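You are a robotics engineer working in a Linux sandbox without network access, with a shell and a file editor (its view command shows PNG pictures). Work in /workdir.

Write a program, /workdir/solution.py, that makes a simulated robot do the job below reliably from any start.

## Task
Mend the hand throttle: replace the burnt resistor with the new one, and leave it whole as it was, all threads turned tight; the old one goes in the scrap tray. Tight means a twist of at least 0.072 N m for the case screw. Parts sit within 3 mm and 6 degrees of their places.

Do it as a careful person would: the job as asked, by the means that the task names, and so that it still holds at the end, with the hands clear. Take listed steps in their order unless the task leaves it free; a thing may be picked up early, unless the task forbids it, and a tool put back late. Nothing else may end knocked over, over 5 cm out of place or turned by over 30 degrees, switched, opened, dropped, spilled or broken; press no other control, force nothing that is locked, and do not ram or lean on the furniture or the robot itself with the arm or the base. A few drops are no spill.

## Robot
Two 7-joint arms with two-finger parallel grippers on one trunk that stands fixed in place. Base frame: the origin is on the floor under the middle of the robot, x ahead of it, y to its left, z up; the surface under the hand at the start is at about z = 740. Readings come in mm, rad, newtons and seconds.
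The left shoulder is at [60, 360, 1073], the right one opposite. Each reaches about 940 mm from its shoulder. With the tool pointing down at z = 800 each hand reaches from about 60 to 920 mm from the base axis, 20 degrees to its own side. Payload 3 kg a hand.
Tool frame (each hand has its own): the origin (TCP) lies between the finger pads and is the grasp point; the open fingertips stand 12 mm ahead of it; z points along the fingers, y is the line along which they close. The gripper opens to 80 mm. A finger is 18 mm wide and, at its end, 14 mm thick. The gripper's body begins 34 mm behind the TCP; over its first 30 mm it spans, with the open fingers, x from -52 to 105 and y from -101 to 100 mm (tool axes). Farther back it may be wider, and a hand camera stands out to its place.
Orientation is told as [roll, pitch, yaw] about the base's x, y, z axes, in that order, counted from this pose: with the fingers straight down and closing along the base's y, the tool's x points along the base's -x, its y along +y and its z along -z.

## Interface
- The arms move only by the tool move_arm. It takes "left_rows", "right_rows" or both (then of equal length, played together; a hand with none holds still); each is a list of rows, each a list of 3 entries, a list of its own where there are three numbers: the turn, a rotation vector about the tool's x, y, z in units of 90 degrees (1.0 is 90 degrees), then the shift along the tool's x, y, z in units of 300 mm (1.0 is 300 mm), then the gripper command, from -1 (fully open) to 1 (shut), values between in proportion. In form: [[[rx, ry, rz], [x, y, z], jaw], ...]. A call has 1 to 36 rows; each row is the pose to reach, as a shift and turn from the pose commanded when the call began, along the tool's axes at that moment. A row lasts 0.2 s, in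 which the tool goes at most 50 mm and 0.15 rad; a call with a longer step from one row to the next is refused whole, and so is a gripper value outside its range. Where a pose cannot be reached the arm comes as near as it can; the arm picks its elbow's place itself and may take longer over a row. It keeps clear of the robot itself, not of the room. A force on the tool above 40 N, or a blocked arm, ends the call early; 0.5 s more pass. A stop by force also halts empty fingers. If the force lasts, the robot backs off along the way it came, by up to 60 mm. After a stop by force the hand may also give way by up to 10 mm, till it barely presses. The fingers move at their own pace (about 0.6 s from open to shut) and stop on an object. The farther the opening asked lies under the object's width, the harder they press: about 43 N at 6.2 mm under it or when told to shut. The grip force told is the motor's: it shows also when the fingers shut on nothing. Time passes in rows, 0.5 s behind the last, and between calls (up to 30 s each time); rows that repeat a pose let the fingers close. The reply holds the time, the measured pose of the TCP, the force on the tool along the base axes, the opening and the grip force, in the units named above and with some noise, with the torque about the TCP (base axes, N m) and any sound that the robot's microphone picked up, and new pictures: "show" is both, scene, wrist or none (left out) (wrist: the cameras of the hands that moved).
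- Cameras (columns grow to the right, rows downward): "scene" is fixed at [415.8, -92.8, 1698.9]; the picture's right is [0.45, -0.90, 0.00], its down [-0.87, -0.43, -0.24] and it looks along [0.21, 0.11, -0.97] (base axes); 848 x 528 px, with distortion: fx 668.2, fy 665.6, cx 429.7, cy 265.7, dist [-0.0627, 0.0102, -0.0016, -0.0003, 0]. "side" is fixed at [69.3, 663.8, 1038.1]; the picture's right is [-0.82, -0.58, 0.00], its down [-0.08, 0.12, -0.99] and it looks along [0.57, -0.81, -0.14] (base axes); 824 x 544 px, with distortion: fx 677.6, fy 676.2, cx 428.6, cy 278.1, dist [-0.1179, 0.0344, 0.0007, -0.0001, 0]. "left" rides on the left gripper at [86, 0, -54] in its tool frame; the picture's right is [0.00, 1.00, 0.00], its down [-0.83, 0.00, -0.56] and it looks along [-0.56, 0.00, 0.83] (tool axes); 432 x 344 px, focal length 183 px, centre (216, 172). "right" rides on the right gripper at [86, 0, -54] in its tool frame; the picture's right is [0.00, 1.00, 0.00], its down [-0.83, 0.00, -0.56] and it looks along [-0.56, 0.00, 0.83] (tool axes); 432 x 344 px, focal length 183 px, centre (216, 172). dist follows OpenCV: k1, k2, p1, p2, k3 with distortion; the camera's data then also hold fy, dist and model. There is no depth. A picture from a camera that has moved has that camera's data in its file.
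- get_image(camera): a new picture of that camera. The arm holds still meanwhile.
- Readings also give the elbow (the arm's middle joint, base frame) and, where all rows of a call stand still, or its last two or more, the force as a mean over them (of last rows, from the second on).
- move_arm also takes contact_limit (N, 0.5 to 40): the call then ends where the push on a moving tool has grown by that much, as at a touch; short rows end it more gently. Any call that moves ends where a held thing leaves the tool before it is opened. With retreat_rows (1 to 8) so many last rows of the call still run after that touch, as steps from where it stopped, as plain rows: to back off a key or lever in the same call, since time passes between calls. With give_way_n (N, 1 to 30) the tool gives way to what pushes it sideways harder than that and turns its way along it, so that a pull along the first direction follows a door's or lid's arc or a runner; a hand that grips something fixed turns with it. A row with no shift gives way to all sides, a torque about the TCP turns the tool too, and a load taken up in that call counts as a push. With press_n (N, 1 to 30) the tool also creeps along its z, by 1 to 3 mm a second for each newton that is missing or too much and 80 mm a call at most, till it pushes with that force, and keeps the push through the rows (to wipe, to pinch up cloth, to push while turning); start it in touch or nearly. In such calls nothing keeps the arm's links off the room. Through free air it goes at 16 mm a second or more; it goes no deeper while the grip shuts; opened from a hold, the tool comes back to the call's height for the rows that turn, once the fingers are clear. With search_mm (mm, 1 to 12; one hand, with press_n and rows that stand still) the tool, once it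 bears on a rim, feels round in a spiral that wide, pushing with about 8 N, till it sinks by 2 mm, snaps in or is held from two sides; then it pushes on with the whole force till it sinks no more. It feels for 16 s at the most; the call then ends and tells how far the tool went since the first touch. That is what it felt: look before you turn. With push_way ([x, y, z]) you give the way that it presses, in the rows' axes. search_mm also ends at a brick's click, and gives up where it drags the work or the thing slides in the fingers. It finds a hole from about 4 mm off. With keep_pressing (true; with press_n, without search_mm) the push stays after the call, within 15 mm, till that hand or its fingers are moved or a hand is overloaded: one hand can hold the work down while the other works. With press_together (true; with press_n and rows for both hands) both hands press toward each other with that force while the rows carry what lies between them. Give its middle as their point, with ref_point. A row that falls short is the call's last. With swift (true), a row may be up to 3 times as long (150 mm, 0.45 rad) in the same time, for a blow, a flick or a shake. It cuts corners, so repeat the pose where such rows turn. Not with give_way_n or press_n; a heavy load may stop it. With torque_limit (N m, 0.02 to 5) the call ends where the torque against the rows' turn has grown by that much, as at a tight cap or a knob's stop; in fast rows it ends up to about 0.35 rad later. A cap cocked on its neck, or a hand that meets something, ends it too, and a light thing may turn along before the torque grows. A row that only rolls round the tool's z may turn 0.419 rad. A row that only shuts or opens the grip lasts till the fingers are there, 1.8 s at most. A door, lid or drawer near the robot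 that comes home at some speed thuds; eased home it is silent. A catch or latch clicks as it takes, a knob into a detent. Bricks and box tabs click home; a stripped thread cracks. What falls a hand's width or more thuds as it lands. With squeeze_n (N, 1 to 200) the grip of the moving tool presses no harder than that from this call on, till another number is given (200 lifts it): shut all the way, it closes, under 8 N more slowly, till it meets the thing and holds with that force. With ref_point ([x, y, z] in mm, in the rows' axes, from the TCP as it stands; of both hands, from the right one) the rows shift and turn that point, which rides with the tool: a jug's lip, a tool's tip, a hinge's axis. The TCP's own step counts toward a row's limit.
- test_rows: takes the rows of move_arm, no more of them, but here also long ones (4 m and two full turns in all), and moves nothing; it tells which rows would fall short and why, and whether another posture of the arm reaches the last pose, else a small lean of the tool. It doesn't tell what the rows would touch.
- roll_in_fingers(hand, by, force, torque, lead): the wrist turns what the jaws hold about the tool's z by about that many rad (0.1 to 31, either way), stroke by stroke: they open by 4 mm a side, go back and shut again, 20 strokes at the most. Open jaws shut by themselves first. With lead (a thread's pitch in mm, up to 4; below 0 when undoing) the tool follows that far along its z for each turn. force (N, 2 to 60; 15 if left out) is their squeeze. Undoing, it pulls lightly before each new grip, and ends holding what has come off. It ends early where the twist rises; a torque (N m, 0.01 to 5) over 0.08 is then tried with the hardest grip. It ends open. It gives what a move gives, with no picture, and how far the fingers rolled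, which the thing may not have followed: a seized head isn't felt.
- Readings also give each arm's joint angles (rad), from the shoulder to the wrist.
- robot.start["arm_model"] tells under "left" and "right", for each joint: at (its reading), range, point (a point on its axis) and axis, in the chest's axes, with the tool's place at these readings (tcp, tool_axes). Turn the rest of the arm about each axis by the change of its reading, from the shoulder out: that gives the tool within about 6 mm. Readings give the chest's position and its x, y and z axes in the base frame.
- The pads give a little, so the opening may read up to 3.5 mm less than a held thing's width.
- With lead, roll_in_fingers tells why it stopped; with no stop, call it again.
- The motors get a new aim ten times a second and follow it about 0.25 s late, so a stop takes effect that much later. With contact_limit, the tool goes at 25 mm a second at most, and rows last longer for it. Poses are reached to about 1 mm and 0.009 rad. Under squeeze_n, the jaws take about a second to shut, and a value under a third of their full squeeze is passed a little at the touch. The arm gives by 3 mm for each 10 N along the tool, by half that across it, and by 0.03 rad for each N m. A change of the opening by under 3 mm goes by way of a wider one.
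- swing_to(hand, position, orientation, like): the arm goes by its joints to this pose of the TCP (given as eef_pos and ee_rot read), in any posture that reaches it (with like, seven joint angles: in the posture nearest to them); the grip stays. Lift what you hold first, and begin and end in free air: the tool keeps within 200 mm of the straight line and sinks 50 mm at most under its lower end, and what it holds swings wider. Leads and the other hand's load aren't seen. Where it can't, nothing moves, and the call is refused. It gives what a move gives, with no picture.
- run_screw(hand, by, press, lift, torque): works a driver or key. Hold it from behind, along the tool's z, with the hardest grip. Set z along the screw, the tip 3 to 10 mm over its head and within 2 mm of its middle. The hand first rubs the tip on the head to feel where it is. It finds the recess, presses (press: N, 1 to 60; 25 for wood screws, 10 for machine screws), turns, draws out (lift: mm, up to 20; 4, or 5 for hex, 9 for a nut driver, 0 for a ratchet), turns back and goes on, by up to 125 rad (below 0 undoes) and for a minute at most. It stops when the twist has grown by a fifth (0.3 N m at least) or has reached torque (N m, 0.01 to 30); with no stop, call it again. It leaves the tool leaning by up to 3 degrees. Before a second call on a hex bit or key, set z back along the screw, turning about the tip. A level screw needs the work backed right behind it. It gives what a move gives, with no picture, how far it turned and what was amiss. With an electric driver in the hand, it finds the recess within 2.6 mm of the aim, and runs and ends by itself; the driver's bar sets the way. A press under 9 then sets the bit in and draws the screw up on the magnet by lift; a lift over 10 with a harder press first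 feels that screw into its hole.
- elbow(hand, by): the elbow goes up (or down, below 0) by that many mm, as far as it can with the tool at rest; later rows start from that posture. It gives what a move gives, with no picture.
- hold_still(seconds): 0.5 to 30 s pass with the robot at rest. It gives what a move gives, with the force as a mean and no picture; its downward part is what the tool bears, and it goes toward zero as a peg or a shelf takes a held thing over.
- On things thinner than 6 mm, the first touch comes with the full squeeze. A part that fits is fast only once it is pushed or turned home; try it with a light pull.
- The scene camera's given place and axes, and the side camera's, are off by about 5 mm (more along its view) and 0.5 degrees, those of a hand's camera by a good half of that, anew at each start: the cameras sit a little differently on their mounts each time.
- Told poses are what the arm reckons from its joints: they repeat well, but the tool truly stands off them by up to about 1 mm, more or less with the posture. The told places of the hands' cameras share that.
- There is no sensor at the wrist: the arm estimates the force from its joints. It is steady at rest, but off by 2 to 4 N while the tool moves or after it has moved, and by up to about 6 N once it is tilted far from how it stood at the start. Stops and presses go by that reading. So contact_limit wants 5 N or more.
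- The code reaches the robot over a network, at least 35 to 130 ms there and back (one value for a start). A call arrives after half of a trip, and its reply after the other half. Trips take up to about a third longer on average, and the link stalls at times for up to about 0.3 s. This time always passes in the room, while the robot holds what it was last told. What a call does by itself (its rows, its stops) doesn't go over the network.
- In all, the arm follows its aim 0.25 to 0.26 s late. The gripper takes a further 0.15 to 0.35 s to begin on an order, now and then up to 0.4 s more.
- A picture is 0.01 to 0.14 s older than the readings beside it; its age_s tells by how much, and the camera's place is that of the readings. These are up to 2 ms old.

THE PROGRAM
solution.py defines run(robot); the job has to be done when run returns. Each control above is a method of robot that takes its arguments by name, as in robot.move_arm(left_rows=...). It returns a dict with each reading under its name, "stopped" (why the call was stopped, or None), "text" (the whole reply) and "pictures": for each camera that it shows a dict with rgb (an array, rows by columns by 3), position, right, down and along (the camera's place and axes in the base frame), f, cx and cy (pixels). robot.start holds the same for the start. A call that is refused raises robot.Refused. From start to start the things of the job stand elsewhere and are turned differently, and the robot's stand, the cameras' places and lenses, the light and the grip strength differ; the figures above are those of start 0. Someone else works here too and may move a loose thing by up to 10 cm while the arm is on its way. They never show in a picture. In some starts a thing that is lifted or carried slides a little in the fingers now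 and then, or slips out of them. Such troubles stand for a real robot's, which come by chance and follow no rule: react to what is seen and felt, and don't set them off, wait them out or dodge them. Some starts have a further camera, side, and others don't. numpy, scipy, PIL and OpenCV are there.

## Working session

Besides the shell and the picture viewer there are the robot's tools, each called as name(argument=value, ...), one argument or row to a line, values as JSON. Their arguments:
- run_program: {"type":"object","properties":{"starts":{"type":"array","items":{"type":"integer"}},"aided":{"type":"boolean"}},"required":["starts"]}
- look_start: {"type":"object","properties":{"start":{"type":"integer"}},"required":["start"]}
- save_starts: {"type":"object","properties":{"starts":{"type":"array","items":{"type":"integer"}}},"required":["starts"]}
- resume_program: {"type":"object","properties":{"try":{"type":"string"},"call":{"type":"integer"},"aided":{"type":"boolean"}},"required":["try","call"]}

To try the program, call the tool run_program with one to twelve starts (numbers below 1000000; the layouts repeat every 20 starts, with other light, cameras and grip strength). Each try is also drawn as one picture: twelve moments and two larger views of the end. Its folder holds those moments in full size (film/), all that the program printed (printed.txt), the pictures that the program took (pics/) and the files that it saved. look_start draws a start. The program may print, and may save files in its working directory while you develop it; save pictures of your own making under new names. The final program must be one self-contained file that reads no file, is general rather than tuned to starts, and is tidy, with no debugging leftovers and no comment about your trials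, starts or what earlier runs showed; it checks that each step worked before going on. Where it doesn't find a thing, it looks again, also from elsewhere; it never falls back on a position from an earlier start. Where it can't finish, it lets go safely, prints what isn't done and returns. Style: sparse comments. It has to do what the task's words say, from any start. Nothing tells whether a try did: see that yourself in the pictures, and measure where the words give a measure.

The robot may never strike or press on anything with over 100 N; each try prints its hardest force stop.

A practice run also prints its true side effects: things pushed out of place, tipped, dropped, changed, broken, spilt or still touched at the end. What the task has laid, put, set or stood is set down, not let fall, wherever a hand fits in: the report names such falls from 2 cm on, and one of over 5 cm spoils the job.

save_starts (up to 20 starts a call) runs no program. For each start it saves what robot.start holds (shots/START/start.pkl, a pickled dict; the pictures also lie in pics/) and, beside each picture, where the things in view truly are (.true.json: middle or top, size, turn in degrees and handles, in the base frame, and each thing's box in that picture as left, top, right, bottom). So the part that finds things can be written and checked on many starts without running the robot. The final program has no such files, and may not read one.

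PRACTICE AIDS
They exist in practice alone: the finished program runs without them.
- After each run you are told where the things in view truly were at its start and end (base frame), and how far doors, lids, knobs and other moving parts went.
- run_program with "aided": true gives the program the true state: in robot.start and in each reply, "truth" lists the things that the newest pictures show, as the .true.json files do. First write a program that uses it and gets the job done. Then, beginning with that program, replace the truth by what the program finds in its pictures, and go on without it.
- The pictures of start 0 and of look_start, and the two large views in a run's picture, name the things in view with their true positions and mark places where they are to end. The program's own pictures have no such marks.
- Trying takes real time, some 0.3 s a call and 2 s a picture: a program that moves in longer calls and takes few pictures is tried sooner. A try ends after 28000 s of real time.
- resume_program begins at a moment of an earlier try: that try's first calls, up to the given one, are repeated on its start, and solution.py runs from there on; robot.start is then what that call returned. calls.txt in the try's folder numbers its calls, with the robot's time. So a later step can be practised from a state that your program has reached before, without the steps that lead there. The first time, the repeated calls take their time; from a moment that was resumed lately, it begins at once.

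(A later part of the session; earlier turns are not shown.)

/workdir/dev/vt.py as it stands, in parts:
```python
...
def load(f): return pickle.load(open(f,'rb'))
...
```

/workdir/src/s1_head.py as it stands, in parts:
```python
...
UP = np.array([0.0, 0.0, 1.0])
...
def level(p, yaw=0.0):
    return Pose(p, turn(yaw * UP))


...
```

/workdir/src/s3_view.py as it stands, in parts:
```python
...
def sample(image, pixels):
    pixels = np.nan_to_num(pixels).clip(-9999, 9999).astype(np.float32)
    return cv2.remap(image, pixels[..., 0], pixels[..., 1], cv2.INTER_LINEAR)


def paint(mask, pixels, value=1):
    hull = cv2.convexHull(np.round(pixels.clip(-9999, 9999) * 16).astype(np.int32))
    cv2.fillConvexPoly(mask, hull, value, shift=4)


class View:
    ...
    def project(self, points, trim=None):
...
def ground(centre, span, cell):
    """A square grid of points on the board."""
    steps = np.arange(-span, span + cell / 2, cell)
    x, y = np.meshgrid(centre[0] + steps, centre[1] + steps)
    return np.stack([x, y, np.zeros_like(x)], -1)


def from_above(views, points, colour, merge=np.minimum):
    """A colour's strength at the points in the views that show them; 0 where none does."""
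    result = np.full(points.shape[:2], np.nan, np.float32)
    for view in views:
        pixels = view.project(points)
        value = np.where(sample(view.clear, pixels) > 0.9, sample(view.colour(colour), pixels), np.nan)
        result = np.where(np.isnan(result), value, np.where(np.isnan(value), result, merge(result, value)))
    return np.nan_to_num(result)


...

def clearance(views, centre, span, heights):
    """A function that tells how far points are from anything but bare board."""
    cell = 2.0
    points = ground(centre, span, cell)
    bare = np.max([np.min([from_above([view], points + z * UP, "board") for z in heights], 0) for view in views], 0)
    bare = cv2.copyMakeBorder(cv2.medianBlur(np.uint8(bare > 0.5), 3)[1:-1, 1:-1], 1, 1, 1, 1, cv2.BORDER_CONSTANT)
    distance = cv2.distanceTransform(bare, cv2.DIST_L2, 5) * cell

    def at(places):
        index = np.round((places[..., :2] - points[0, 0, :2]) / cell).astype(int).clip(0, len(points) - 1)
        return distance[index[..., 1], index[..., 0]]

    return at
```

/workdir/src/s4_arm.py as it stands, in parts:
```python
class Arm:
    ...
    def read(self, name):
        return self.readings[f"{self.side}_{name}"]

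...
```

```bash
cd /workdir; cat src/s5_job.py; cat dev/tail.py dev/build.sh dev/vt.py dev/t6.py
```

```text
class Job:
    def __init__(self, robot):
        self.robot = robot
        readings = dict(robot.start)
        self.left, self.right = Arm(robot, readings, "left"), Arm(robot, readings, "right")
        self.case = None
        self.seen = {}
        self.cover_heights = {}

    def other(self, arm):
        return self.right if arm is self.left else self.left

    def use(self, arm):
        self.other(arm).park()
        return arm

    # Finding things

    def find_throttle(self):
        arm = self.use(self.left)
        pictures = self.robot.start["pictures"]
        views = [View(pictures[name], BOARD_TOP) for name in ("left", "right", "scene") if name in pictures]
        for lookout in (None, (560, 150), (700, 0), (420, 0), (560, -150)):
            if lookout:
                views = [arm.look_at(lookout, height=300, ahead=0)]
            places = [place for view in views for place in spot([view], THROTTLE, (600, 0), 450, count=1)]
            for pose, _ in sorted(places, key=lambda place: -place[1]):
                view = arm.look_at(pose((15, -5, 0)), height=150)
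                for pose, _ in spot([view], THROTTLE, pose.p, 150, count=1):
                    pose, match = fit([view], THROTTLE.pieces, pose, (10, 10, 10, 0, 0, 10), (10, 6, 3, 2))
                    if match > 0.6:
                        self.case = pose
                        return
        raise Trouble("the throttle was not found")

    def calibrate(self, arm):
        """Feels the height of the cover, then works out the camera's mounting from views all round."""
        self.use(arm)
        arm.open_on_the_way(0)
        target = self.case * downward((-12, -30, COVER_TOP + TIP))
        arm.travel(target.raised(20))
        rise = arm.touch(target, doubt=8)
        if abs(rise) > 9:
            raise Trouble("the throttle was not felt where it was seen")
        rise += self.case.p[2]
        arm.floor += rise
        arm.aim = arm.aim.raised(-rise)
        self.case = self.case.raised(-self.case.p[2])
        arm.go(arm.aim.raised(20))
        views = [arm.look_at(self.case((15, -5, 0)), self.case.yaw + arm.sign * yaw, height)
                 for yaw, height in ((-170, 85), (-90, 70), (50, 110), (0, 85))]
        pose, match = fit(views, THROTTLE.pieces, self.case, reach=(10, 6, 3, 2, 2), trim=arm.trim)
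        if match < 0.6:
            raise Trouble(f"the {arm.side} camera could not be set up")
        self.case = pose

    def find_case(self, arm, part, yaw=0.0):
        """Measures where the open or closed case lies now, and returns the view."""
        for height, extra in ((85, 0), (130, -40 * arm.sign), (200, 0)):
            view = arm.look_at(self.case((15, -5, 0)), self.case.yaw + yaw + extra, height)
            pose, match = fit([view], part.pieces, self.case, reach=(8, 4, 2))
            if match < 0.5:
                for pose, _ in spot([view], part, self.case.p, 200, count=1):
                    pose, match = fit([view], part.pieces, pose, reach=(8, 4, 2))
            if match >= 0.5:
                self.case = pose
                return view
        raise Trouble(f"the {part.name} was not found")

    def overview(self, arm, side=0):
        return arm.look_at(self.case((10, side, 0)), self.case.yaw, 200, ahead=30)

    def search(self, part):
        """Rough places of a part on the board, from one lookout after another."""
        if part in self.seen:
            yield self.seen[part]
        for arm, side in ((self.right, -150), (self.left, 130), (self.right, -300), (self.left, 300), (self.left, 0)):
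            view = self.overview(self.use(arm), side)
            for pose, _ in spot([view], part, self.case((0, side, 0)), 330):
                yield pose

    def nearer(self, tool, arms=None):
        return max(arms or (self.left, self.right), key=lambda arm: arm.spare(tool))

    def measure(self, arm, part, guess, yaw):
        """The pose of a part that lies near the guess, from close by, with the view; or None."""
        for height in (70, 150):
            view = arm.look_at(guess(part.corners.mean(0)), yaw, height, ahead=35)
            for pose, _ in spot([view], part, guess.p, 2 * height, count=2):
                pose, match = fit([view], part.pieces, pose, reach=(5, 3, 2))
                if match > 0.55:
                    if height > 70 or length((pose.p - guess.p)[:2]) > 30:
                        return self.measure(arm, part, pose, yaw)
                    self.seen[part] = pose
                    return pose, view
        return None

    def locate(self, part, arm=None):
        for guess in self.search(part):
            hand = self.use(arm or self.nearer(downward(guess.p + 60 * UP)))
            found = self.measure(hand, part, guess, self.case.yaw)
            if found:
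                return found[0]
        raise Trouble(f"the {part.name} was not found")

    def free_place(self, part, pose, grip, arms, views):
        """The nearest place with room for the part and the fingers, which the arms all reach."""
        room = clearance(views, self.case.p, 400, (1, 20))
        shape = np.vstack([part.corners, *[grip(rectangle3) for rectangle3 in
                                           [prism(rectangle(-9, 9, -1, 1) * (1, part.width / 2 + 20), 0)]]])[:, :2]
        hull = cv2.convexHull(shape.astype(np.float32))
        inner = [(x, y, 0) for x in np.arange(-100, 100, 8.0) for y in np.arange(-100, 100, 8.0)
                 if cv2.pointPolygonTest(hull, (x, y), False) >= 0]
        shape = np.vstack([inner, prism(hull[:, 0], 0)])
        places = ground(self.case.p, 320, 10).reshape(-1, 3) + part.rest * UP
        options = []
        for extra in (0, -30, 30, -60, 60):
            turned = level((0, 0, 0), pose.yaw + extra)
            gap = room(places[:, None] + turned(shape)).min(1)
            cost = np.linalg.norm(places - pose.p, axis=1) + abs(extra) + 8 * np.maximum(0, 25 - gap)
            options += [(cost[k], turned.shifted(places[k])) for k in np.flatnonzero(gap > 6)]
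        for _, place in sorted(options, key=lambda option: option[0]):
            tool = place * grip
            tall = DRIVER in self.seen and length((tool.p - self.seen[DRIVER].p)[:2]) < 165
            if not tall and self.case.inverse(tool.p)[0] < 60 and all(arm.spare(tool) > 30 for arm in arms):
                return place
        raise Trouble(f"there is no room to lay the {part.name} down")

    # Screws

    def over_screw(self, place, rise=0.0):
        """The left tool's pose with the fingertips on the cover on either side of a screw."""
        return downward(self.case((*place, COVER_TOP + TIP + rise)), attitude(self.left.aim)[2])

    def head_rise(self, place):
        """How far a screw's head stands above its seated height, by touch."""
        arm = self.left
        arm.go(self.over_screw(place, 14))
        arm.grip(0)
        rise = arm.touch(self.over_screw(place, HEAD_TOP - COVER_TOP + 2.5), doubt=4) + 2.5
        arm.go(self.over_screw(place, 14))
        return rise - self.cover_heights[place]

    def straddle(self, place, rise):
        arm = self.left
        arm.grip(15)
        target = self.over_screw(place, self.cover_heights[place] + 1.3 + rise)
        arm.go(target.raised(6))
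        arm.go(arm.steer(target), pace=4)

    def spin(self, place, rise, goal):
        """Turns a screw with the fingers from one height of its head to another."""
        arm, way = self.left, np.sign(rise - goal)
        arm.roll(arm.roll_room()[int(way < 0)])
        self.straddle(place, rise)
        left_over = abs(rise - goal) / PITCH * 2 * np.pi
        while left_over > 0.3:
            angle = min(left_over, abs(arm.roll_room()[int(way > 0)]))
            left_over -= angle
            sunk = rise - np.clip(rise - way * angle / (2 * np.pi) * PITCH, 0, THREAD)
            rise -= sunk
            if arm.stroke(way * angle, sunk, 200 if way < 0 else 34, back=left_over > 0.3):
                raise Trouble("the hand was stopped while it turned a screw")
        arm.go(arm.aim.raised(10))

    def feel_cover(self, place):
        """The cover's height beside a screw, against its nominal height."""
        arm = self.left
        arm.open_on_the_way(15)
        arm.travel(self.over_screw(place, 14), 55)
        return arm.touch(self.over_screw(place))

    def undo_screws(self):
        arm = self.use(self.left)
        for place in SCREWS:
            self.find_case(arm, THROTTLE)
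            self.cover_heights[place] = self.feel_cover(place)
            arm.go(self.over_screw(place, 14))
            rise = 0.0
            for _ in range(4):
                self.spin(place, rise, THREAD + 0.8)
                rise = self.head_rise(place)
                if rise > THREAD - 0.6:
                    break
                self.find_case(arm, THROTTLE)
                arm.travel(self.over_screw(place, 14), 55)
            else:
                raise Trouble("a screw would not come undone")

    def run_in(self, place):
        arm = self.left
        self.find_case(arm, THROTTLE)
        arm.travel(self.over_screw(place, 14), 55)
        rise = THREAD
        for _ in range(4):
            self.spin(place, rise, 0.0)
            rise = self.head_rise(place)
            if rise < 0.7:
                return
        raise Trouble("a screw would not go in")

    def tighten_by_hand(self, place):
        arm = self.left
        arm.roll(arm.roll_room()[0] + 1.0)
        self.straddle(place, 0.0)
        stopped = arm.tool("roll_in_fingers", by=6.0, force=60, lead=0.01, torque=TWIST)
        arm.jaw = 1 - arm.opening / 40
        arm.go(downward(arm.aim.p + 14 * UP, attitude(arm.aim)[2]))
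        return bool(stopped) and "torque asked" in stopped

    def tighten_screws(self):
        self.use(self.left)
        for place in SCREWS:
            self.run_in(place)
            print("tight", self.tighten_by_hand(place))

    # Handling

    def pick(self, arm, part, pose, tool, opening):
        """Grips a part and lifts it clear. Returns its pose in the hand."""
        arm.open_on_the_way(opening)
        axis = tool.R[:, 2]
        arm.travel(tool.shifted(-28 * axis), 55)
        arm.go(tool.shifted(-14 * axis))
        short = arm.feel(arm.steer(tool))
        if short > 2.5:
            arm.go(tool.shifted(-28 * axis))
            raise Trouble(f"the fingers met something on the way to the {part.name}")
        held = arm.pose.inverse * pose
        arm.grip(0, squeeze_n=30)
        if abs(arm.opening - part.width) > 2.5:
            arm.grip(opening)
            arm.go(tool.shifted(-28 * axis))
            raise Trouble(f"the {part.name} was missed")
        held.p[1] -= (held * (pose.inverse * tool)).p[1]
        self.in_hand(arm, part, held)
        arm.go(arm.aim.raised(12), pace=5)
        arm.go(arm.aim.raised(33 - (pose.p[2] - part.rest) - 12 + 0), pace=10) if pose.p[2] - part.rest < 20 else None
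        self.in_hand(arm, part, held)
        return held

    def in_hand(self, arm, part, held):
        view = arm.look()
        pose, match = fit([view], part.pieces, view.tool * held, (2, 2, 2, 3, 3, 3), (5, 3, 2))
        return view.tool.inverse * pose, match

    def put(self, arm, part, held, place, opening, stages=(), press=0.0):
        """Sets the held part down at the place and lets go."""
        tool = place * held.inverse
        arm.travel(tool.raised(33 - (place.p[2] - part.rest) + (0 if place.p[2] - part.rest < 1 else 4)), 0, pace=25)
        self.in_hand(arm, part, held)
        for height in stages:
            arm.feel(arm.steer(tool.raised(height)))
            self.in_hand(arm, part, held)
        if not stages:
            arm.go(tool.raised(8), pace=8)
        short = arm.feel(arm.steer(tool.raised(-press)), expected=press + 1)
        self.in_hand(arm, part, held)
        if short > 0.7:
            arm.move(arm.aim.raised(arm.pose.p[2] - arm.aim.p[2]))
        arm.grip(opening)
        arm.go(arm.aim.shifted(-25 * arm.aim.R[:, 2]), pace=10)
        self.seen[part] = place
        return short - press

    def lay_aside(self, part, grip, opening):
        pass

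    def take_cover_off(self):
        arm = self.use(self.left)
        views = [self.overview(arm, 130)]
        for pose, _ in spot(views, DRIVER, self.case.p, 450, count=1):
            self.seen[DRIVER] = pose
        views.append(self.find_case(arm, THROTTLE))
        place = self.free_place(COVER, self.case, COVER_GRIP, [arm], views)
        held = self.pick(arm, COVER, self.case, self.case * COVER_GRIP, 47)
        self.put(arm, COVER, held, place, 47, press=2)

    def take_trigger_out(self):
        arm = self.use(self.left)
        views = [self.overview(arm, 60), self.find_case(arm, CASE)]
        pose, match = fit(views[1:], TRIGGER.pieces, self.case * PIVOT, (0.5, 0.5, 0, 0, 2, 10), (8, 4, 2))
        pose = level(pose.p, pose.yaw)
        place = self.free_place(TRIGGER, pose, TRIGGER_GRIP, [arm], views)
        held = self.pick(arm, TRIGGER, pose, pose * TRIGGER_GRIP, 14)
        self.put(arm, TRIGGER, held, place, 14)

    def seat_grip(self, arm):
        """The tool's pose on a resistor in its cradle, leaning so as to clear the front wall."""
        tool = self.case * downward(SEAT.p - (0, 3, 0), -90 * arm.sign, (0, -13))
        return tool.shifted((BITE - TIP) * tool.R[:, 2])

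    def scrap_burnt(self):
        tray = self.locate(TRAY)
        place = level(tray.p + (TRAY_FLOOR + BURNT.rest) * UP, self.case.yaw + 90)
        arms = [arm for arm in (self.right, self.left) if arm.reaches(self.seat_grip(arm))]
        arm = self.use(arms[0])
        self.find_case(arm, CASE, -90 * arm.sign)
        pose = self.case * SEAT
        held = self.pick(arm, BURNT, pose, self.seat_grip(arm), 19)
        tool = downward(place.p + (TIP - BITE) * UP, attitude(arm.aim)[2])
        place = tool * held
        self.put(arm, BURNT, held, place, 22, press=2)

    def fit_new(self):
        guess = self.locate(NEW)
        arms = [arm for arm in (self.right, self.left) if arm.reaches(self.seat_grip(arm))]
        arm = self.use(self.nearer(downward(guess.p), arms))
        self.find_case(arm, CASE, -90 * arm.sign)
        yaw = min((guess.yaw, guess.yaw + 180), key=lambda yaw: abs(wrap(yaw - arm.bearing(guess) + arm.sign * 20)))
        pose, _ = self.measure(arm, NEW, guess, yaw)
        pose = level(pose.p, yaw + wrap(pose.yaw - yaw, 180))
        tool = pose * downward((3 * arm.sign, 0, TIP - BITE))
        held = self.pick(arm, NEW, pose, tool, 22)
        place = self.seat_grip(arm) * held
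        place = place.shifted((self.case * SEAT).p - place.p)
        self.put(arm, NEW, held, place, 19, stages=(13, 5))
        self.find_case(arm, CASE)

    def put_trigger_back(self):
        arm = self.use(self.left)
        self.find_case(arm, CASE)
        pose = self.locate(TRIGGER, arm)
        held = self.pick(arm, TRIGGER, pose, pose * TRIGGER_GRIP, 14)
        self.put(arm, TRIGGER, held, self.case * PIVOT, 14, stages=(22, 14))

    def put_cover_back(self):
        arm = self.use(self.left)
        self.find_case(arm, CASE)
        pose = self.locate(COVER, arm)
        held = self.pick(arm, COVER, pose, pose * COVER_GRIP, 47)
        self.put(arm, COVER, held, self.case, 47, stages=(15, 6), press=2)

    def work(self):
        self.find_throttle()
        self.calibrate(self.right)
        self.calibrate(self.left)
        self.undo_screws()
        self.take_cover_off()
        self.take_trigger_out()
        self.scrap_burnt()
        self.fit_new()
        self.put_trigger_back()
        self.put_cover_back()
        self.tighten_screws()
        self.find_case(self.left, THROTTLE)
        self.left.park()


def run(robot):
    try:
        Job(robot).work()
    except Trouble as trouble:
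        print("Not done:", trouble)


# ---- development logging (not part of the final program) ----
import pickle as _pickle, sys as _sys, traceback as _tb
np.set_printoptions(precision=2, suppress=True, linewidth=200)
_LOG = open("log.txt", "w"); _S = {"n": 0, "truth": [], "views": [], "t": 0}
def _log(*a):
    print(*a, file=_LOG, flush=True)
def _fmt(P):
    a = Rotation.from_matrix(P.R).as_euler("xyz", degrees=True)
    return "%s r%.1f p%.1f y%.2f" % (P.p, a[0], a[1], a[2])
def _who(n=2, k=3):
    f = _sys._getframe(n); out = []
    while f and len(out) < k:
        if not f.f_code.co_name.startswith(("_", "<")): out.append(f.f_code.co_name)
        f = f.f_back
    return "<".join(out)
class _Robot:
    def __init__(s, r): s._r = r; s.start = r.start; s.Refused = r.Refused
    def __getattr__(s, name):
        def _f(**kw):
            r = getattr(s._r, name)(**kw); _S["n"] += 1
            if r.get("truth") is not None and name == "get_image": _S["truth"] = r["truth"]
            if name == "get_image": return r
            side = kw.get("hand") or ("left" if "left_rows" in kw else "right")
            ex = [l[:150] for l in r["text"].split("\n") if not l.startswith(("clock", "left_", "right_", "chest", "left joints", "right joints"))]
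            _S["t"] = r["clock"]
            _log("#%d %.1f %s %s p%s rot%s F%s op%.1f gf%.0f q7 %.2f %s" % (_S["n"], r["clock"], side[0], _who(2, 5), np.array(r[side + "_eef_pos"]) - (0, 0, 746), np.degrees(r[side + "_ee_rot"]).round(1), np.array(r[side + "_force"]), r[side + "_opening"], r[side + "_grip_force"], r[side + "_joint angles"][6], ex or ""))
            return r
        return _f
_look = Arm.look
def _look2(self):
    v = _look(self); v.n = _S["n"]; v.truth = _S["truth"]
    _S["views"].append(dict(n=v.n, side=self.side, floor=self.floor, trim=self.trim.copy(), p=v.tool.p, R=v.tool.R, op=self.opening, truth=v.truth, who=_who(2, 4), cam={k: x for k, x in v.picture.items() if k != "rgb"}))
    cv2.imwrite("v%03d.png" % v.n, v.picture["rgb"][:, :, ::-1]); _pickle.dump(_S["views"], open("views.pkl", "wb"))
    _log("VIEW %d %s" % (v.n, _who(2, 4)), "; ".join("%s %s y%s t%s" % (t["name"].split()[-1] if "resistor" not in t["name"] else t["name"].split()[0], [int(c) for c in t["centre"]], int(t["yaw"]), t.get("tilt")) for t in v.truth if "centre" in t and not any(w in t["name"] for w in ("leaflet", "board"))))
    return v
Arm.look = _look2
_fit = fit
def fit(views, model, pose, *a, **k):
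    P, m = _fit(views, model, pose, *a, **k)
    name = [p.name for p in globals().values() if isinstance(p, Part) and p.pieces is model]
    d = pose.inverse * P
    _log("  FIT", _who(2, 2), name, [getattr(v, "n", 0) for v in views], _fmt(P), "m%.2f" % m, "delta", _fmt(d), k.get("trim", ""))
    return P, m
_spot = spot
def spot(views, part, *a, **k):
    r = _spot(views, part, *a, **k)
    _log("  SPOT", _who(2, 2), part.name, [(p.p[:2].round().tolist(), round(p.yaw), round(s, 2)) for p, s in r])
    return r
def _wrap(cls, name):
    f = getattr(cls, name)
    def _g(self, *a, **k):
        try:
            r = f(self, *a, **k)
        except Trouble as e:
            _log("  TROUBLE", name, e); raise
        _log("  =", name, "%.2f" % r if isinstance(r, float) else _fmt(r) if isinstance(r, Pose) else r if isinstance(r, (bool, str)) else "", "t=%.0f #%d" % (_S["t"], _S["n"]))
        return r
    setattr(cls, name, _g)
for _n in ("feel", "touch"): _wrap(Arm, _n)
for _n, _f in list(vars(Job).items()):
    if callable(_f) and not _n.startswith("_") and _n not in ("other", "use", "search", "nearer", "over_screw", "seat_grip", "overview", "in_hand") and not _n.endswith("_grips"): _wrap(Job, _n)
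_run = run
def run(robot):
    try:
        _run(_Robot(robot))
    except Exception:
        _log(_tb.format_exc()); print(_tb.format_exc()[-400:])
#!/bin/bash
# build.sh [extra dev files...] ; "final" builds the clean program
cd /workdir
if [ "$1" = final ]; then cat src/s[0-9]_*.py > solution.py; else cat src/s[0-9]_*.py $(for f in "$@"; do echo dev/$f; done) dev/tail.py > solution.py; fi
python3 -m py_compile solution.py && wc -l solution.py
import pickle, sys, glob, os
ns={}
for f in sorted(glob.glob('/workdir/src/s[0-9]_*.py')):
    exec(compile(open(f).read(), f, 'exec'), globals())
np.set_printoptions(precision=2, suppress=True, linewidth=160)
def load(f): return pickle.load(open(f,'rb'))
def oldview(f, trim):
    d=load('/workdir/runs/'+f+'.pkl'); v=View(d['pic'],0,trim,Pose(d['p'],d['R']),float(d['op'])); v.d=d; v.tool=Pose(d['p'],d['R']); return v
def draw(v, items=(), sc=2, box=None, layer=None):
    im=np.ascontiguousarray(v.picture['rgb'][:,:,::-1]) if layer is None else cv2.cvtColor((v.colour(layer)*255).astype(np.uint8),cv2.COLOR_GRAY2BGR)
    im=cv2.resize(im,None,fx=sc,fy=sc,interpolation=cv2.INTER_CUBIC)
    cs,_=cv2.findContours(cv2.resize((v.clear>0.5).astype(np.uint8),None,fx=sc,fy=sc,interpolation=0),cv2.RETR_LIST,cv2.CHAIN_APPROX_NONE); cv2.drawContours(im,cs,-1,(255,128,0),1)
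    allp=[]
    for model,pose in items:
        for pts,px,n,c in silhouette(v,model,pose):
            o,w=find_edges(v,px,n,c,2); allp.append(px)
            for a,b,k in zip(px,px+o[:,None]*n,w):
                cv2.circle(im,tuple(((a+.5)*sc-.5).round().astype(int)),1 if sc>2 else 0,(255,0,255),-1)
                if k>.3: cv2.circle(im,tuple(((b+.5)*sc-.5).round().astype(int)),0,(0,255,255),-1)
    if box=='auto' and allp:
        c=(np.vstack(allp).min(0)+np.vstack(allp).max(0))/2*sc; c=np.clip(c,200,np.array(im.shape[1::-1])-200).astype(int)
        im=im[c[1]-200:c[1]+200,c[0]-200:c[0]+200]
    return np.ascontiguousarray(im)
def tile(ims,cols,out='/workdir/m0.png',labels=None):
    h=max(i.shape[0] for i in ims); w=max(i.shape[1] for i in ims)
    ims=[cv2.copyMakeBorder(i,0,h-i.shape[0],0,w-i.shape[1],0) for i in ims]
    for i,l in zip(ims,labels or []): cv2.putText(i,str(l),(4,16),0,0.5,(0,0,255),2)
    while len(ims)%cols: ims.append(np.zeros_like(ims[0]))
    cv2.imwrite(out,np.vstack([np.hstack(ims[i:i+cols]) for i in range(0,len(ims),cols)]))
def hull_dist(px_corners, q):
    h=px_corners[cv2.convexHull(px_corners.astype(np.float32),returnPoints=False)[:,0]]
    e=np.roll(h,-1,0)-h; n=e[:,::-1]*(1,-1)/(np.linalg.norm(e,axis=1)[:,None]+1e-9); n*=np.sign(np.sum(n*(h-h.mean(0))))
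    return (q@n.T-np.sum(h*n,1)).max(1)
def refine(build, x0, sig, iters=(4,3,2,2)):
    """build(x)-> list of (view, model, pose, trim)"""
    x0=np.array(x0,float); x=x0.copy(); sig=np.array(sig,float)
    for r in iters:
        E=[]
        for j,(v,model,pose,trim) in enumerate(build(x)):
            if trim is not None: v.trim=trim
            for k in range(len(model)):
                mk=[(c,col if i==k else None) for i,(c,col) in enumerate(model)]
                for pts,px,n,c in silhouette(v,mk,pose):
                    o,w=find_edges(v,px,n,c,r); E.append((j,k,px+o[:,None]*n,w))
        def f(x):
            B=build(x)
            return np.concatenate([np.arcsinh(2*hull_dist(B[j][0].project(B[j][2](B[j][1][k][0]),B[j][3]),q))*w for j,k,q,w in E]+[(x-x0)/sig])
        s=least_squares(f,x,loss='soft_l1',max_nfev=15,diff_step=None); x=s.x
    print('cost',s.cost/len(s.fun))
    return x
def rectv(v,P,x0,x1,y0,y1,z,s=10,grid=5):
    X,Y=np.meshgrid(np.arange(x0,x1,1/s),np.arange(y0,y1,1/s),indexing='ij')
    uv=v.project(P(np.stack([X,Y,np.full_like(X,z)],-1))).astype(np.float32)
    im=cv2.remap(np.ascontiguousarray(v.picture['rgb'][:,:,::-1]),uv[...,0],uv[...,1],cv2.INTER_CUBIC)
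    if grid:
        for x in range(int(np.ceil(x0/grid))*grid,int(x1),grid):
            cv2.putText(im,str(x),(0,int((x-x0)*s)+4),0,0.35,(0,255,255),1)
            for y in range(int(np.ceil(y0/grid))*grid,int(y1),grid): cv2.circle(im,(int(round((y-y0)*s)),int(round((x-x0)*s))),1,(255,0,255),-1)
        for y in range(int(np.ceil(y0/grid))*grid,int(y1),grid): cv2.putText(im,str(y),(int((y-y0)*s)-8,10),0,0.35,(0,255,255),1)
    return im
from vt import *
import json,time
for s in range(20):
    st=load(f'/workdir/shots/{s}/start.pkl'); T={}
    for f in glob.glob(f'/workdir/shots/{s}/pics/*.true.json'):
        for t in json.load(open(f))['things']: T[t['name']]=t
    b=np.array(T['throttle work board']['centre'][:2]); out=[]
    t0=time.time()
    for n in ('left','right','scene'):
        v=View(st['pictures'][n],746)
        r=spot([v],THROTTLE,(600,0),450,count=2)
        out.append([((p.p[:2]-b).round().astype(int).tolist(),round(p.yaw),round(sc,2)) for p,sc in r])
    print(s,T['throttle work board']['foot_top_z'],out,round(time.time()-t0,1))
```

View /workdir/start0/pics/000_scene.png

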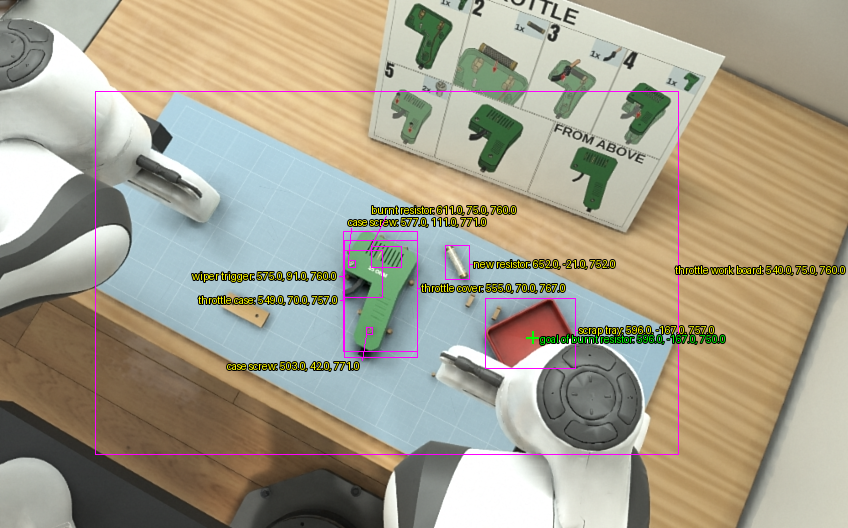

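```bash
cd /workdir/dev; python3 t6.py; cat ../shots/0/pics/000_scene.true.json | python3 -c "
import json,sys
for t in json.load(sys.stdin)['things']: print(t)"; nproc
```

```text
0 [740.0, 780.0] [[([48, -39], 75, 0.7), ([24, -60], 150, 0.68)], [([420, 3], 7, 0.72), ([30, -51], 158, 0.68)], [([-6, 3], 0, 1.04), ([-27, 0], 0, 0.77)]] 1.7
1 [740.0, 780.0] [[([28, -58], 158, 0.75), ([4, 5], -8, 0.72)], [([22, -61], 158, 0.69), ([-5, -13], 0, 0.66)], [([52, -34], 90, 0.71), ([28, -58], 150, 0.67)]] 1.6
2 [740.0, 780.0] [[([-3, -3], 0, 0.82), ([27, -57], 165, 0.74)], [([267, 3], 15, 0.67), ([0, -6], 7, 0.64)], [([9, 3], 0, 0.94), ([-12, 0], 0, 0.74)]] 1.5
3 [740.0, 780.0] [[([66, -49], 90, 0.68), ([-36, 2], -60, 0.65)], [([36, -52], 158, 0.7), ([0, -7], 0, 0.65)], [([9, -7], 0, 1.02), ([-12, -10], 0, 0.8)]] 1.6
4 [740.0, 780.0] [[([56, -48], 82, 0.68), ([29, -63], 150, 0.68)], [([32, -60], 158, 0.66), ([-1, -12], 0, 0.64)], [([50, -9], 82, 0.78), ([-1, 33], 0, 0.68)]] 1.6
5 [740.0, 780.0] [[([26, -55], 150, 0.68), ([-13, -4], 0, 0.67)], [([23, -58], 158, 0.73), ([-49, -16], 0, 0.67)], [([2, 5], 0, 0.72), ([-19, 5], 0, 0.62)]] 1.5
6 [740.0, 780.0] [[([-14, -2], 0, 0.69), ([10, -2], 0, 0.68)], [([28, -50], 158, 0.74), ([-41, -5], 0, 0.69)], [([7, -8], 0, 0.89), ([-14, -11], 0, 0.7)]] 1.5
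7 [740.0, 780.0] [[([56, -45], 82, 0.7), ([26, -63], 150, 0.68)], [([5, 0], 0, 0.71), ([29, -54], 158, 0.7)], [([-1, -6], 0, 1.03), ([-22, -9], 0, 0.77)]] 1.5
8 [740.0, 780.0] [[([-42, -3], -38, 0.66), ([36, -57], 150, 0.65)], [([3, -6], 0, 0.68), ([33, -57], 158, 0.66)], [([-3, -6], 0, 1.07), ([-24, -9], 0, 0.77)]] 1.5
9 [740.0, 780.0] [[([47, -43], 75, 0.72), ([50, -22], 75, 0.68)], [([29, -55], 158, 0.71), ([2, -10], 0, 0.67)], [([-1, -4], 0, 0.94), ([-22, -7], 0, 0.74)]] 1.6
10 [740.0, 780.0] [[([28, -60], 158, 0.73), ([1, 6], 0, 0.71)], [([490, -174], -8, 0.68), ([469, -180], 0, 0.61)], [([58, -9], 90, 0.75), ([-23, 15], -75, 0.66)]] 1.6
11 [740.0, 780.0] [[([50, -42], 75, 0.71), ([29, -60], 158, 0.69)], [([26, -60], 158, 0.69), ([-1, -12], 0, 0.66)], [([2, 9], 0, 0.89), ([-19, 6], 0, 0.7)]] 1.5
12 [740.0, 780.0] [[([334, 66], -30, 0.7), ([55, -42], 82, 0.69)], [([31, -54], 158, 0.76), ([4, 0], -8, 0.72)], [([4, 9], 0, 0.89), ([-17, 6], 0, 0.72)]] 1.5
13 [740.0, 780.0] [[([25, -58], 158, 0.71), ([49, -40], 75, 0.68)], [([28, -55], 158, 0.72), ([4, -7], 0, 0.72)], [([10, 5], 0, 1.14), ([-11, 2], 0, 0.79)]] 1.6
14 [740.0, 780.0] [[([51, -46], 82, 0.69), ([24, -61], 150, 0.68)], [([27, -58], 165, 0.63), ([-3, -7], 0, 0.6)], [([9, -7], 0, 0.78), ([-12, -10], 0, 0.67)]] 1.6
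15 [740.0, 780.0] [[([5, 3], -8, 0.75), ([-16, 0], 0, 0.72)], [([35, -57], 165, 0.76), ([5, -6], 0, 0.7)], [([-1, 0], 0, 1.14), ([-22, 0], 0, 0.79)]] 1.6
16 [740.0, 780.0] [[([54, -39], 82, 0.7), ([27, -60], 150, 0.67)], [([27, -48], 158, 0.68), ([-6, 3], 0, 0.68)], [([-6, 0], 0, 1.04), ([-27, 0], 0, 0.78)]] 1.6
17 [740.0, 780.0] [[([28, -57], 150, 0.68), ([55, -42], 82, 0.68)], [([28, -60], 158, 0.71), ([-8, -15], 0, 0.67)], [([-8, -12], 0, 0.99), ([-29, -15], 0, 0.79)]] 1.6
18 [740.0, 780.0] [[([-41, -4], -30, 0.67), ([34, -52], 150, 0.66)], [([-14, -4], 0, 0.84), ([25, -52], 158, 0.71)], [([-2, 5], 0, 0.77), ([22, -58], 158, 0.75)]] 1.6
19 [740.0, 780.0] [[([51, -41], 82, 0.7), ([-6, -89], 105, 0.68)], [([-3, 1], 0, 0.73), ([30, -50], 158, 0.67)], [([0, -5], 7, 0.77), ([42, -38], 75, 0.71)]] 1.6
{'name': 'new resistor', 'centre': [652.0, -21.0, 752.0], 'size': [50.0, 13.0, 13.0], 'yaw': -127.0, 'tilt': 0, 'foot_top_z': [746.0, 759.0], 'box': [445, 245, 469, 279]}
{'name': 'wiper trigger', 'centre': [575.0, 91.0, 760.0], 'size': [27.0, 83.0, 22.0], 'yaw': -90.0, 'tilt': 2, 'foot_top_z': [748.0, 773.0], 'box': [343, 250, 382, 297]}
{'name': 'throttle cover', 'centre': [555.0, 70.0, 767.0], 'size': [101.0, 152.0, 16.0], 'yaw': -90.0, 'tilt': 0, 'foot_top_z': [759.0, 775.0], 'box': [343, 231, 417, 351]}
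{'name': 'case screw', 'centre': [577.0, 111.0, 771.0], 'size': [9.0, 9.0, 16.0], 'yaw': -90.0, 'tilt': 0, 'foot_top_z': [763.0, 779.0], 'box': [348, 260, 355, 267]}
{'name': 'case screw', 'centre': [503.0, 42.0, 771.0], 'size': [9.0, 9.0, 16.0], 'yaw': -90.0, 'tilt': 0, 'foot_top_z': [763.0, 779.0], 'box': [366, 327, 372, 334]}
{'name': 'burnt resistor', 'centre': [611.0, 75.0, 760.0], 'size': [50.0, 13.0, 13.0], 'yaw': -90.0, 'tilt': 0, 'foot_top_z': [753.0, 766.0], 'box': [371, 246, 401, 267]}
{'name': 'scrap tray inside', 'top': [596.0, -167.0, 750.0], 'size': [100.0, 76.0], 'yaw': -37.0}
{'name': 'stubby screwdriver', 'centre': [559.0, 371.0, 794.0], 'size': [95.0, 36.0, 33.0], 'yaw': 76.0, 'tilt': 87, 'foot_top_z': [745.0, 843.0], 'handles': [[558.0, 369.0, 820.0]]}
{'name': 'scrap tray', 'centre': [596.0, -167.0, 757.0], 'size': [110.0, 85.0, 22.0], 'yaw': -37.0, 'tilt': 0, 'foot_top_z': [746.0, 768.0], 'box': [485, 298, 575, 368]}
{'name': 'throttle work board', 'centre': [540.0, 75.0, 760.0], 'size': [860.0, 330.0, 40.0], 'yaw': -90.0, 'tilt': 0, 'foot_top_z': [740.0, 780.0], 'box': [95, 91, 678, 454]}
{'name': 'throttle case', 'centre': [549.0, 70.0, 757.0], 'size': [101.0, 164.0, 23.0], 'yaw': -90.0, 'tilt': 0, 'foot_top_z': [746.0, 769.0], 'box': [344, 240, 417, 357]}
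2
```

```bash
cd /workdir; python3 - <<'E'
import re
s=open('src/s3_view.py').read()
a=s.index('def from_above'); b=s.index('def clearance')
new='''def from_above(view, points, colour, heights):
    """A colour's strength over the points, at each of the heights."""
    pixels = [view.project(points + z * UP) for z in heights]
    return np.array([sample(view.colour(colour) * view.clear, each) for each in pixels])


def spot(view, part, centre, span, height=None, count=3):
    """Rough places of a part that lies level within span of the centre, the likeliest first."""
    radius = np.linalg.norm(part.corners[:, :2], axis=1).max()
    cell = float(np.clip(radius / 25, 1.5, 3))
    size = int((radius + 12) / cell)
    points = ground(centre, span, cell) + (part.rest if height is None else height) * UP
    shown = [(corners, colour, corners[:, 2].min() + np.ptp(corners[:, 2]) * np.array([0.15, 0.85]))
             for corners, colour in part.pieces if colour]
    layers = [from_above(view, points, colour, heights).min(0) for _, colour, heights in shown]
    around = 0.3 * from_above(view, points, "board", shown[0][2]).max(0) - layers[0]
    best, best_yaw = np.full(points.shape[:2], -9.0), np.zeros(points.shape[:2])
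    for yaw in np.arange(0, part.period, 7.5):
        masks = np.zeros((len(shown), 2 * size + 1, 2 * size + 1), np.float32)
        for mask, (corners, _, _) in zip(masks, shown):
            paint(mask, level((0, 0, 0), yaw)(corners)[:, :2] / cell + size)
        distance = cv2.distanceTransform(np.uint8(masks.max(0) == 0), cv2.DIST_L2, 3) * cell
        ring = np.float32((distance > 4) & (distance < 11))
        score = cv2.filter2D(around, -1, ring / ring.sum(), borderType=cv2.BORDER_CONSTANT)
        for layer, mask in zip(layers, masks):
            score += cv2.filter2D(layer, -1, mask / masks.sum(), borderType=cv2.BORDER_CONSTANT)
        best_yaw[score > best] = yaw
        best = np.maximum(best, score)
    places = []
    while len(places) < count and best.max() > 0.45:
        at = np.unravel_index(best.argmax(), best.shape)
        places.append((level(points[at], best_yaw[at]), float(best[at])))
        best[np.linalg.norm(points - points[at], axis=-1) < max(20, radius / 2)] = -9
    return places


'''
s=s[:a]+new+s[b:]
s=s.replace('''np.max([np.min([from_above([view], points + z * UP, "board") for z in heights], 0) for view in views], 0)''','''np.max([from_above(view, points, "board", heights).min(0) for view in views], 0)''')
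open('src/s3_view.py','w').write(s)
E
sed -i 's/spot(\[v\]/spot(v/' dev/t6.py; cd dev; python3 t6.py
```

```text
0 [740.0, 780.0] [[([0, 0], 0, 1.14), ([30, -51], 165, 0.73)], [([0, 3], 0, 0.93), ([411, 6], 0, 0.68)], [([-6, 0], 0, 1.01), ([24, -51], 172, 0.7)]] 1.4
1 [740.0, 780.0] [[([1, -1], 0, 1.16), ([31, -55], 165, 0.76)], [([-5, -4], 0, 0.87), ([25, -55], 165, 0.65)], [([-2, 2], 0, 1.14), ([31, -52], 172, 0.78)]] 1.4
2 [740.0, 780.0] [[([-6, 0], 0, 1.14), ([27, -51], 165, 0.75)], [([-3, -3], 0, 0.82), ([102, 15], -158, 0.63)], [([6, 3], 0, 0.94), ([39, -48], 172, 0.68)]] 1.4
3 [740.0, 780.0] [[([6, -10], 0, 1.03), ([33, -61], 165, 0.74)], [([6, 2], 0, 0.96), ([36, -52], 165, 0.68)], [([6, -7], 0, 1.04), ([39, -58], 172, 0.73)]] 1.4
4 [740.0, 780.0] [[([2, -6], 0, 1.07), ([29, -60], 165, 0.75)], [([2, -3], 0, 0.91), ([35, -54], 165, 0.64)], [([-1, 3], 0, 0.83), ([32, -51], 172, 0.74)]] 1.4
5 [740.0, 780.0] [[([-1, -1], 0, 1.01), ([26, -52], 165, 0.75)], [([-10, -4], 0, 1.01), ([23, -55], 165, 0.71)], [([2, 5], 0, 0.75), ([35, -46], 172, 0.56)]] 1.4
6 [740.0, 780.0] [[([-2, 1], 0, 1.06), ([28, -50], 165, 0.73)], [([1, 4], 0, 0.98), ([31, -47], 165, 0.74)], [([7, -8], 0, 0.89), ([37, -62], 172, 0.63)]] 1.4
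7 [740.0, 780.0] [[([2, -6], 0, 1.13), ([32, -60], 172, 0.75)], [([-1, 0], 0, 0.98), ([29, -54], 165, 0.68)], [([-4, -6], 0, 0.99), ([29, -57], 172, 0.71)]] 1.4
8 [740.0, 780.0] [[([3, -3], 0, 1.06), ([30, -54], 165, 0.74)], [([0, -3], 0, 0.89), ([33, -54], 165, 0.64)], [([-3, -6], 0, 1.04), ([27, -57], 172, 0.74)]] 1.4
9 [740.0, 780.0] [[([-1, -4], 0, 1.1), ([29, -58], 165, 0.69)], [([-1, -1], 0, 0.99), ([32, -52], 165, 0.69)], [([-4, -4], 0, 0.92), ([29, -55], 172, 0.7)]] 1.4
10 [740.0, 780.0] [[([1, -3], 0, 1.14), ([31, -54], 165, 0.74)], [([487, -174], -8, 0.62)], [([4, 0], 0, 0.77), ([46, -27], 75, 0.72)]] 1.4
11 [740.0, 780.0] [[([2, -3], 0, 1.11), ([32, -57], 165, 0.75)], [([-4, -3], 0, 0.91), ([29, -57], 165, 0.65)], [([-1, 9], 0, 0.9), ([32, -42], 172, 0.64)]] 1.4
12 [740.0, 780.0] [[([4, -3], 0, 1.04), ([31, -54], 165, 0.74)], [([4, 0], 0, 1.04), ([34, -51], 165, 0.73)], [([1, 6], 0, 0.9), ([31, -45], 172, 0.66)]] 1.4
13 [740.0, 780.0] [[([1, 2], 0, 1.06), ([28, -52], 165, 0.74)], [([1, 2], 0, 1.07), ([31, -52], 165, 0.73)], [([10, 5], 0, 1.11), ([40, -49], 172, 0.73)]] 1.4
14 [740.0, 780.0] [[([-3, -4], 0, 1.07), ([27, -58], 165, 0.75)], [([0, 2], 0, 0.74), ([30, -49], 165, 0.55)], [([9, -7], 0, 0.83), ([39, -58], 172, 0.61)]] 1.4
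15 [740.0, 780.0] [[([-1, 3], 0, 1.02), ([29, -48], 165, 0.75)], [([5, 0], 0, 1.01), ([35, -54], 165, 0.71)], [([-1, 0], 0, 1.12), ([29, -51], 172, 0.76)]] 1.4
16 [740.0, 780.0] [[([3, 0], 0, 1.12), ([33, -54], 172, 0.76)], [([0, 6], 0, 0.96), ([30, -45], 165, 0.66)], [([-6, 3], 0, 1.03), ([24, -51], 172, 0.73)]] 1.4
17 [740.0, 780.0] [[([1, 0], 0, 1.08), ([31, -54], 165, 0.74)], [([-5, -6], 0, 0.99), ([28, -60], 165, 0.69)], [([-8, -12], 0, 1.03), ([22, -63], 172, 0.74)]] 1.3
18 [740.0, 780.0] [[([4, 2], 0, 0.97), ([31, -52], 165, 0.74)], [([-5, -1], 0, 0.79), ([25, -55], 165, 0.68)], [([-5, -1], 0, 1.18), ([28, -55], 172, 0.75)]] 1.3
19 [740.0, 780.0] [[([0, -2], 0, 1.07), ([27, -56], 165, 0.76)], [([-3, 4], 0, 0.78), ([30, -47], 165, 0.62)], [([0, -2], 0, 1.1), ([111, 4], -173, 0.68)]] 1.3
```

```bash
cd /workdir; sed -i 's/spot(\[view\]/spot(view/g; s/spot(views, DRIVER/spot(views[0], DRIVER/' src/s5_job.py; dev/build.sh
```

```text
976 solution.py
```

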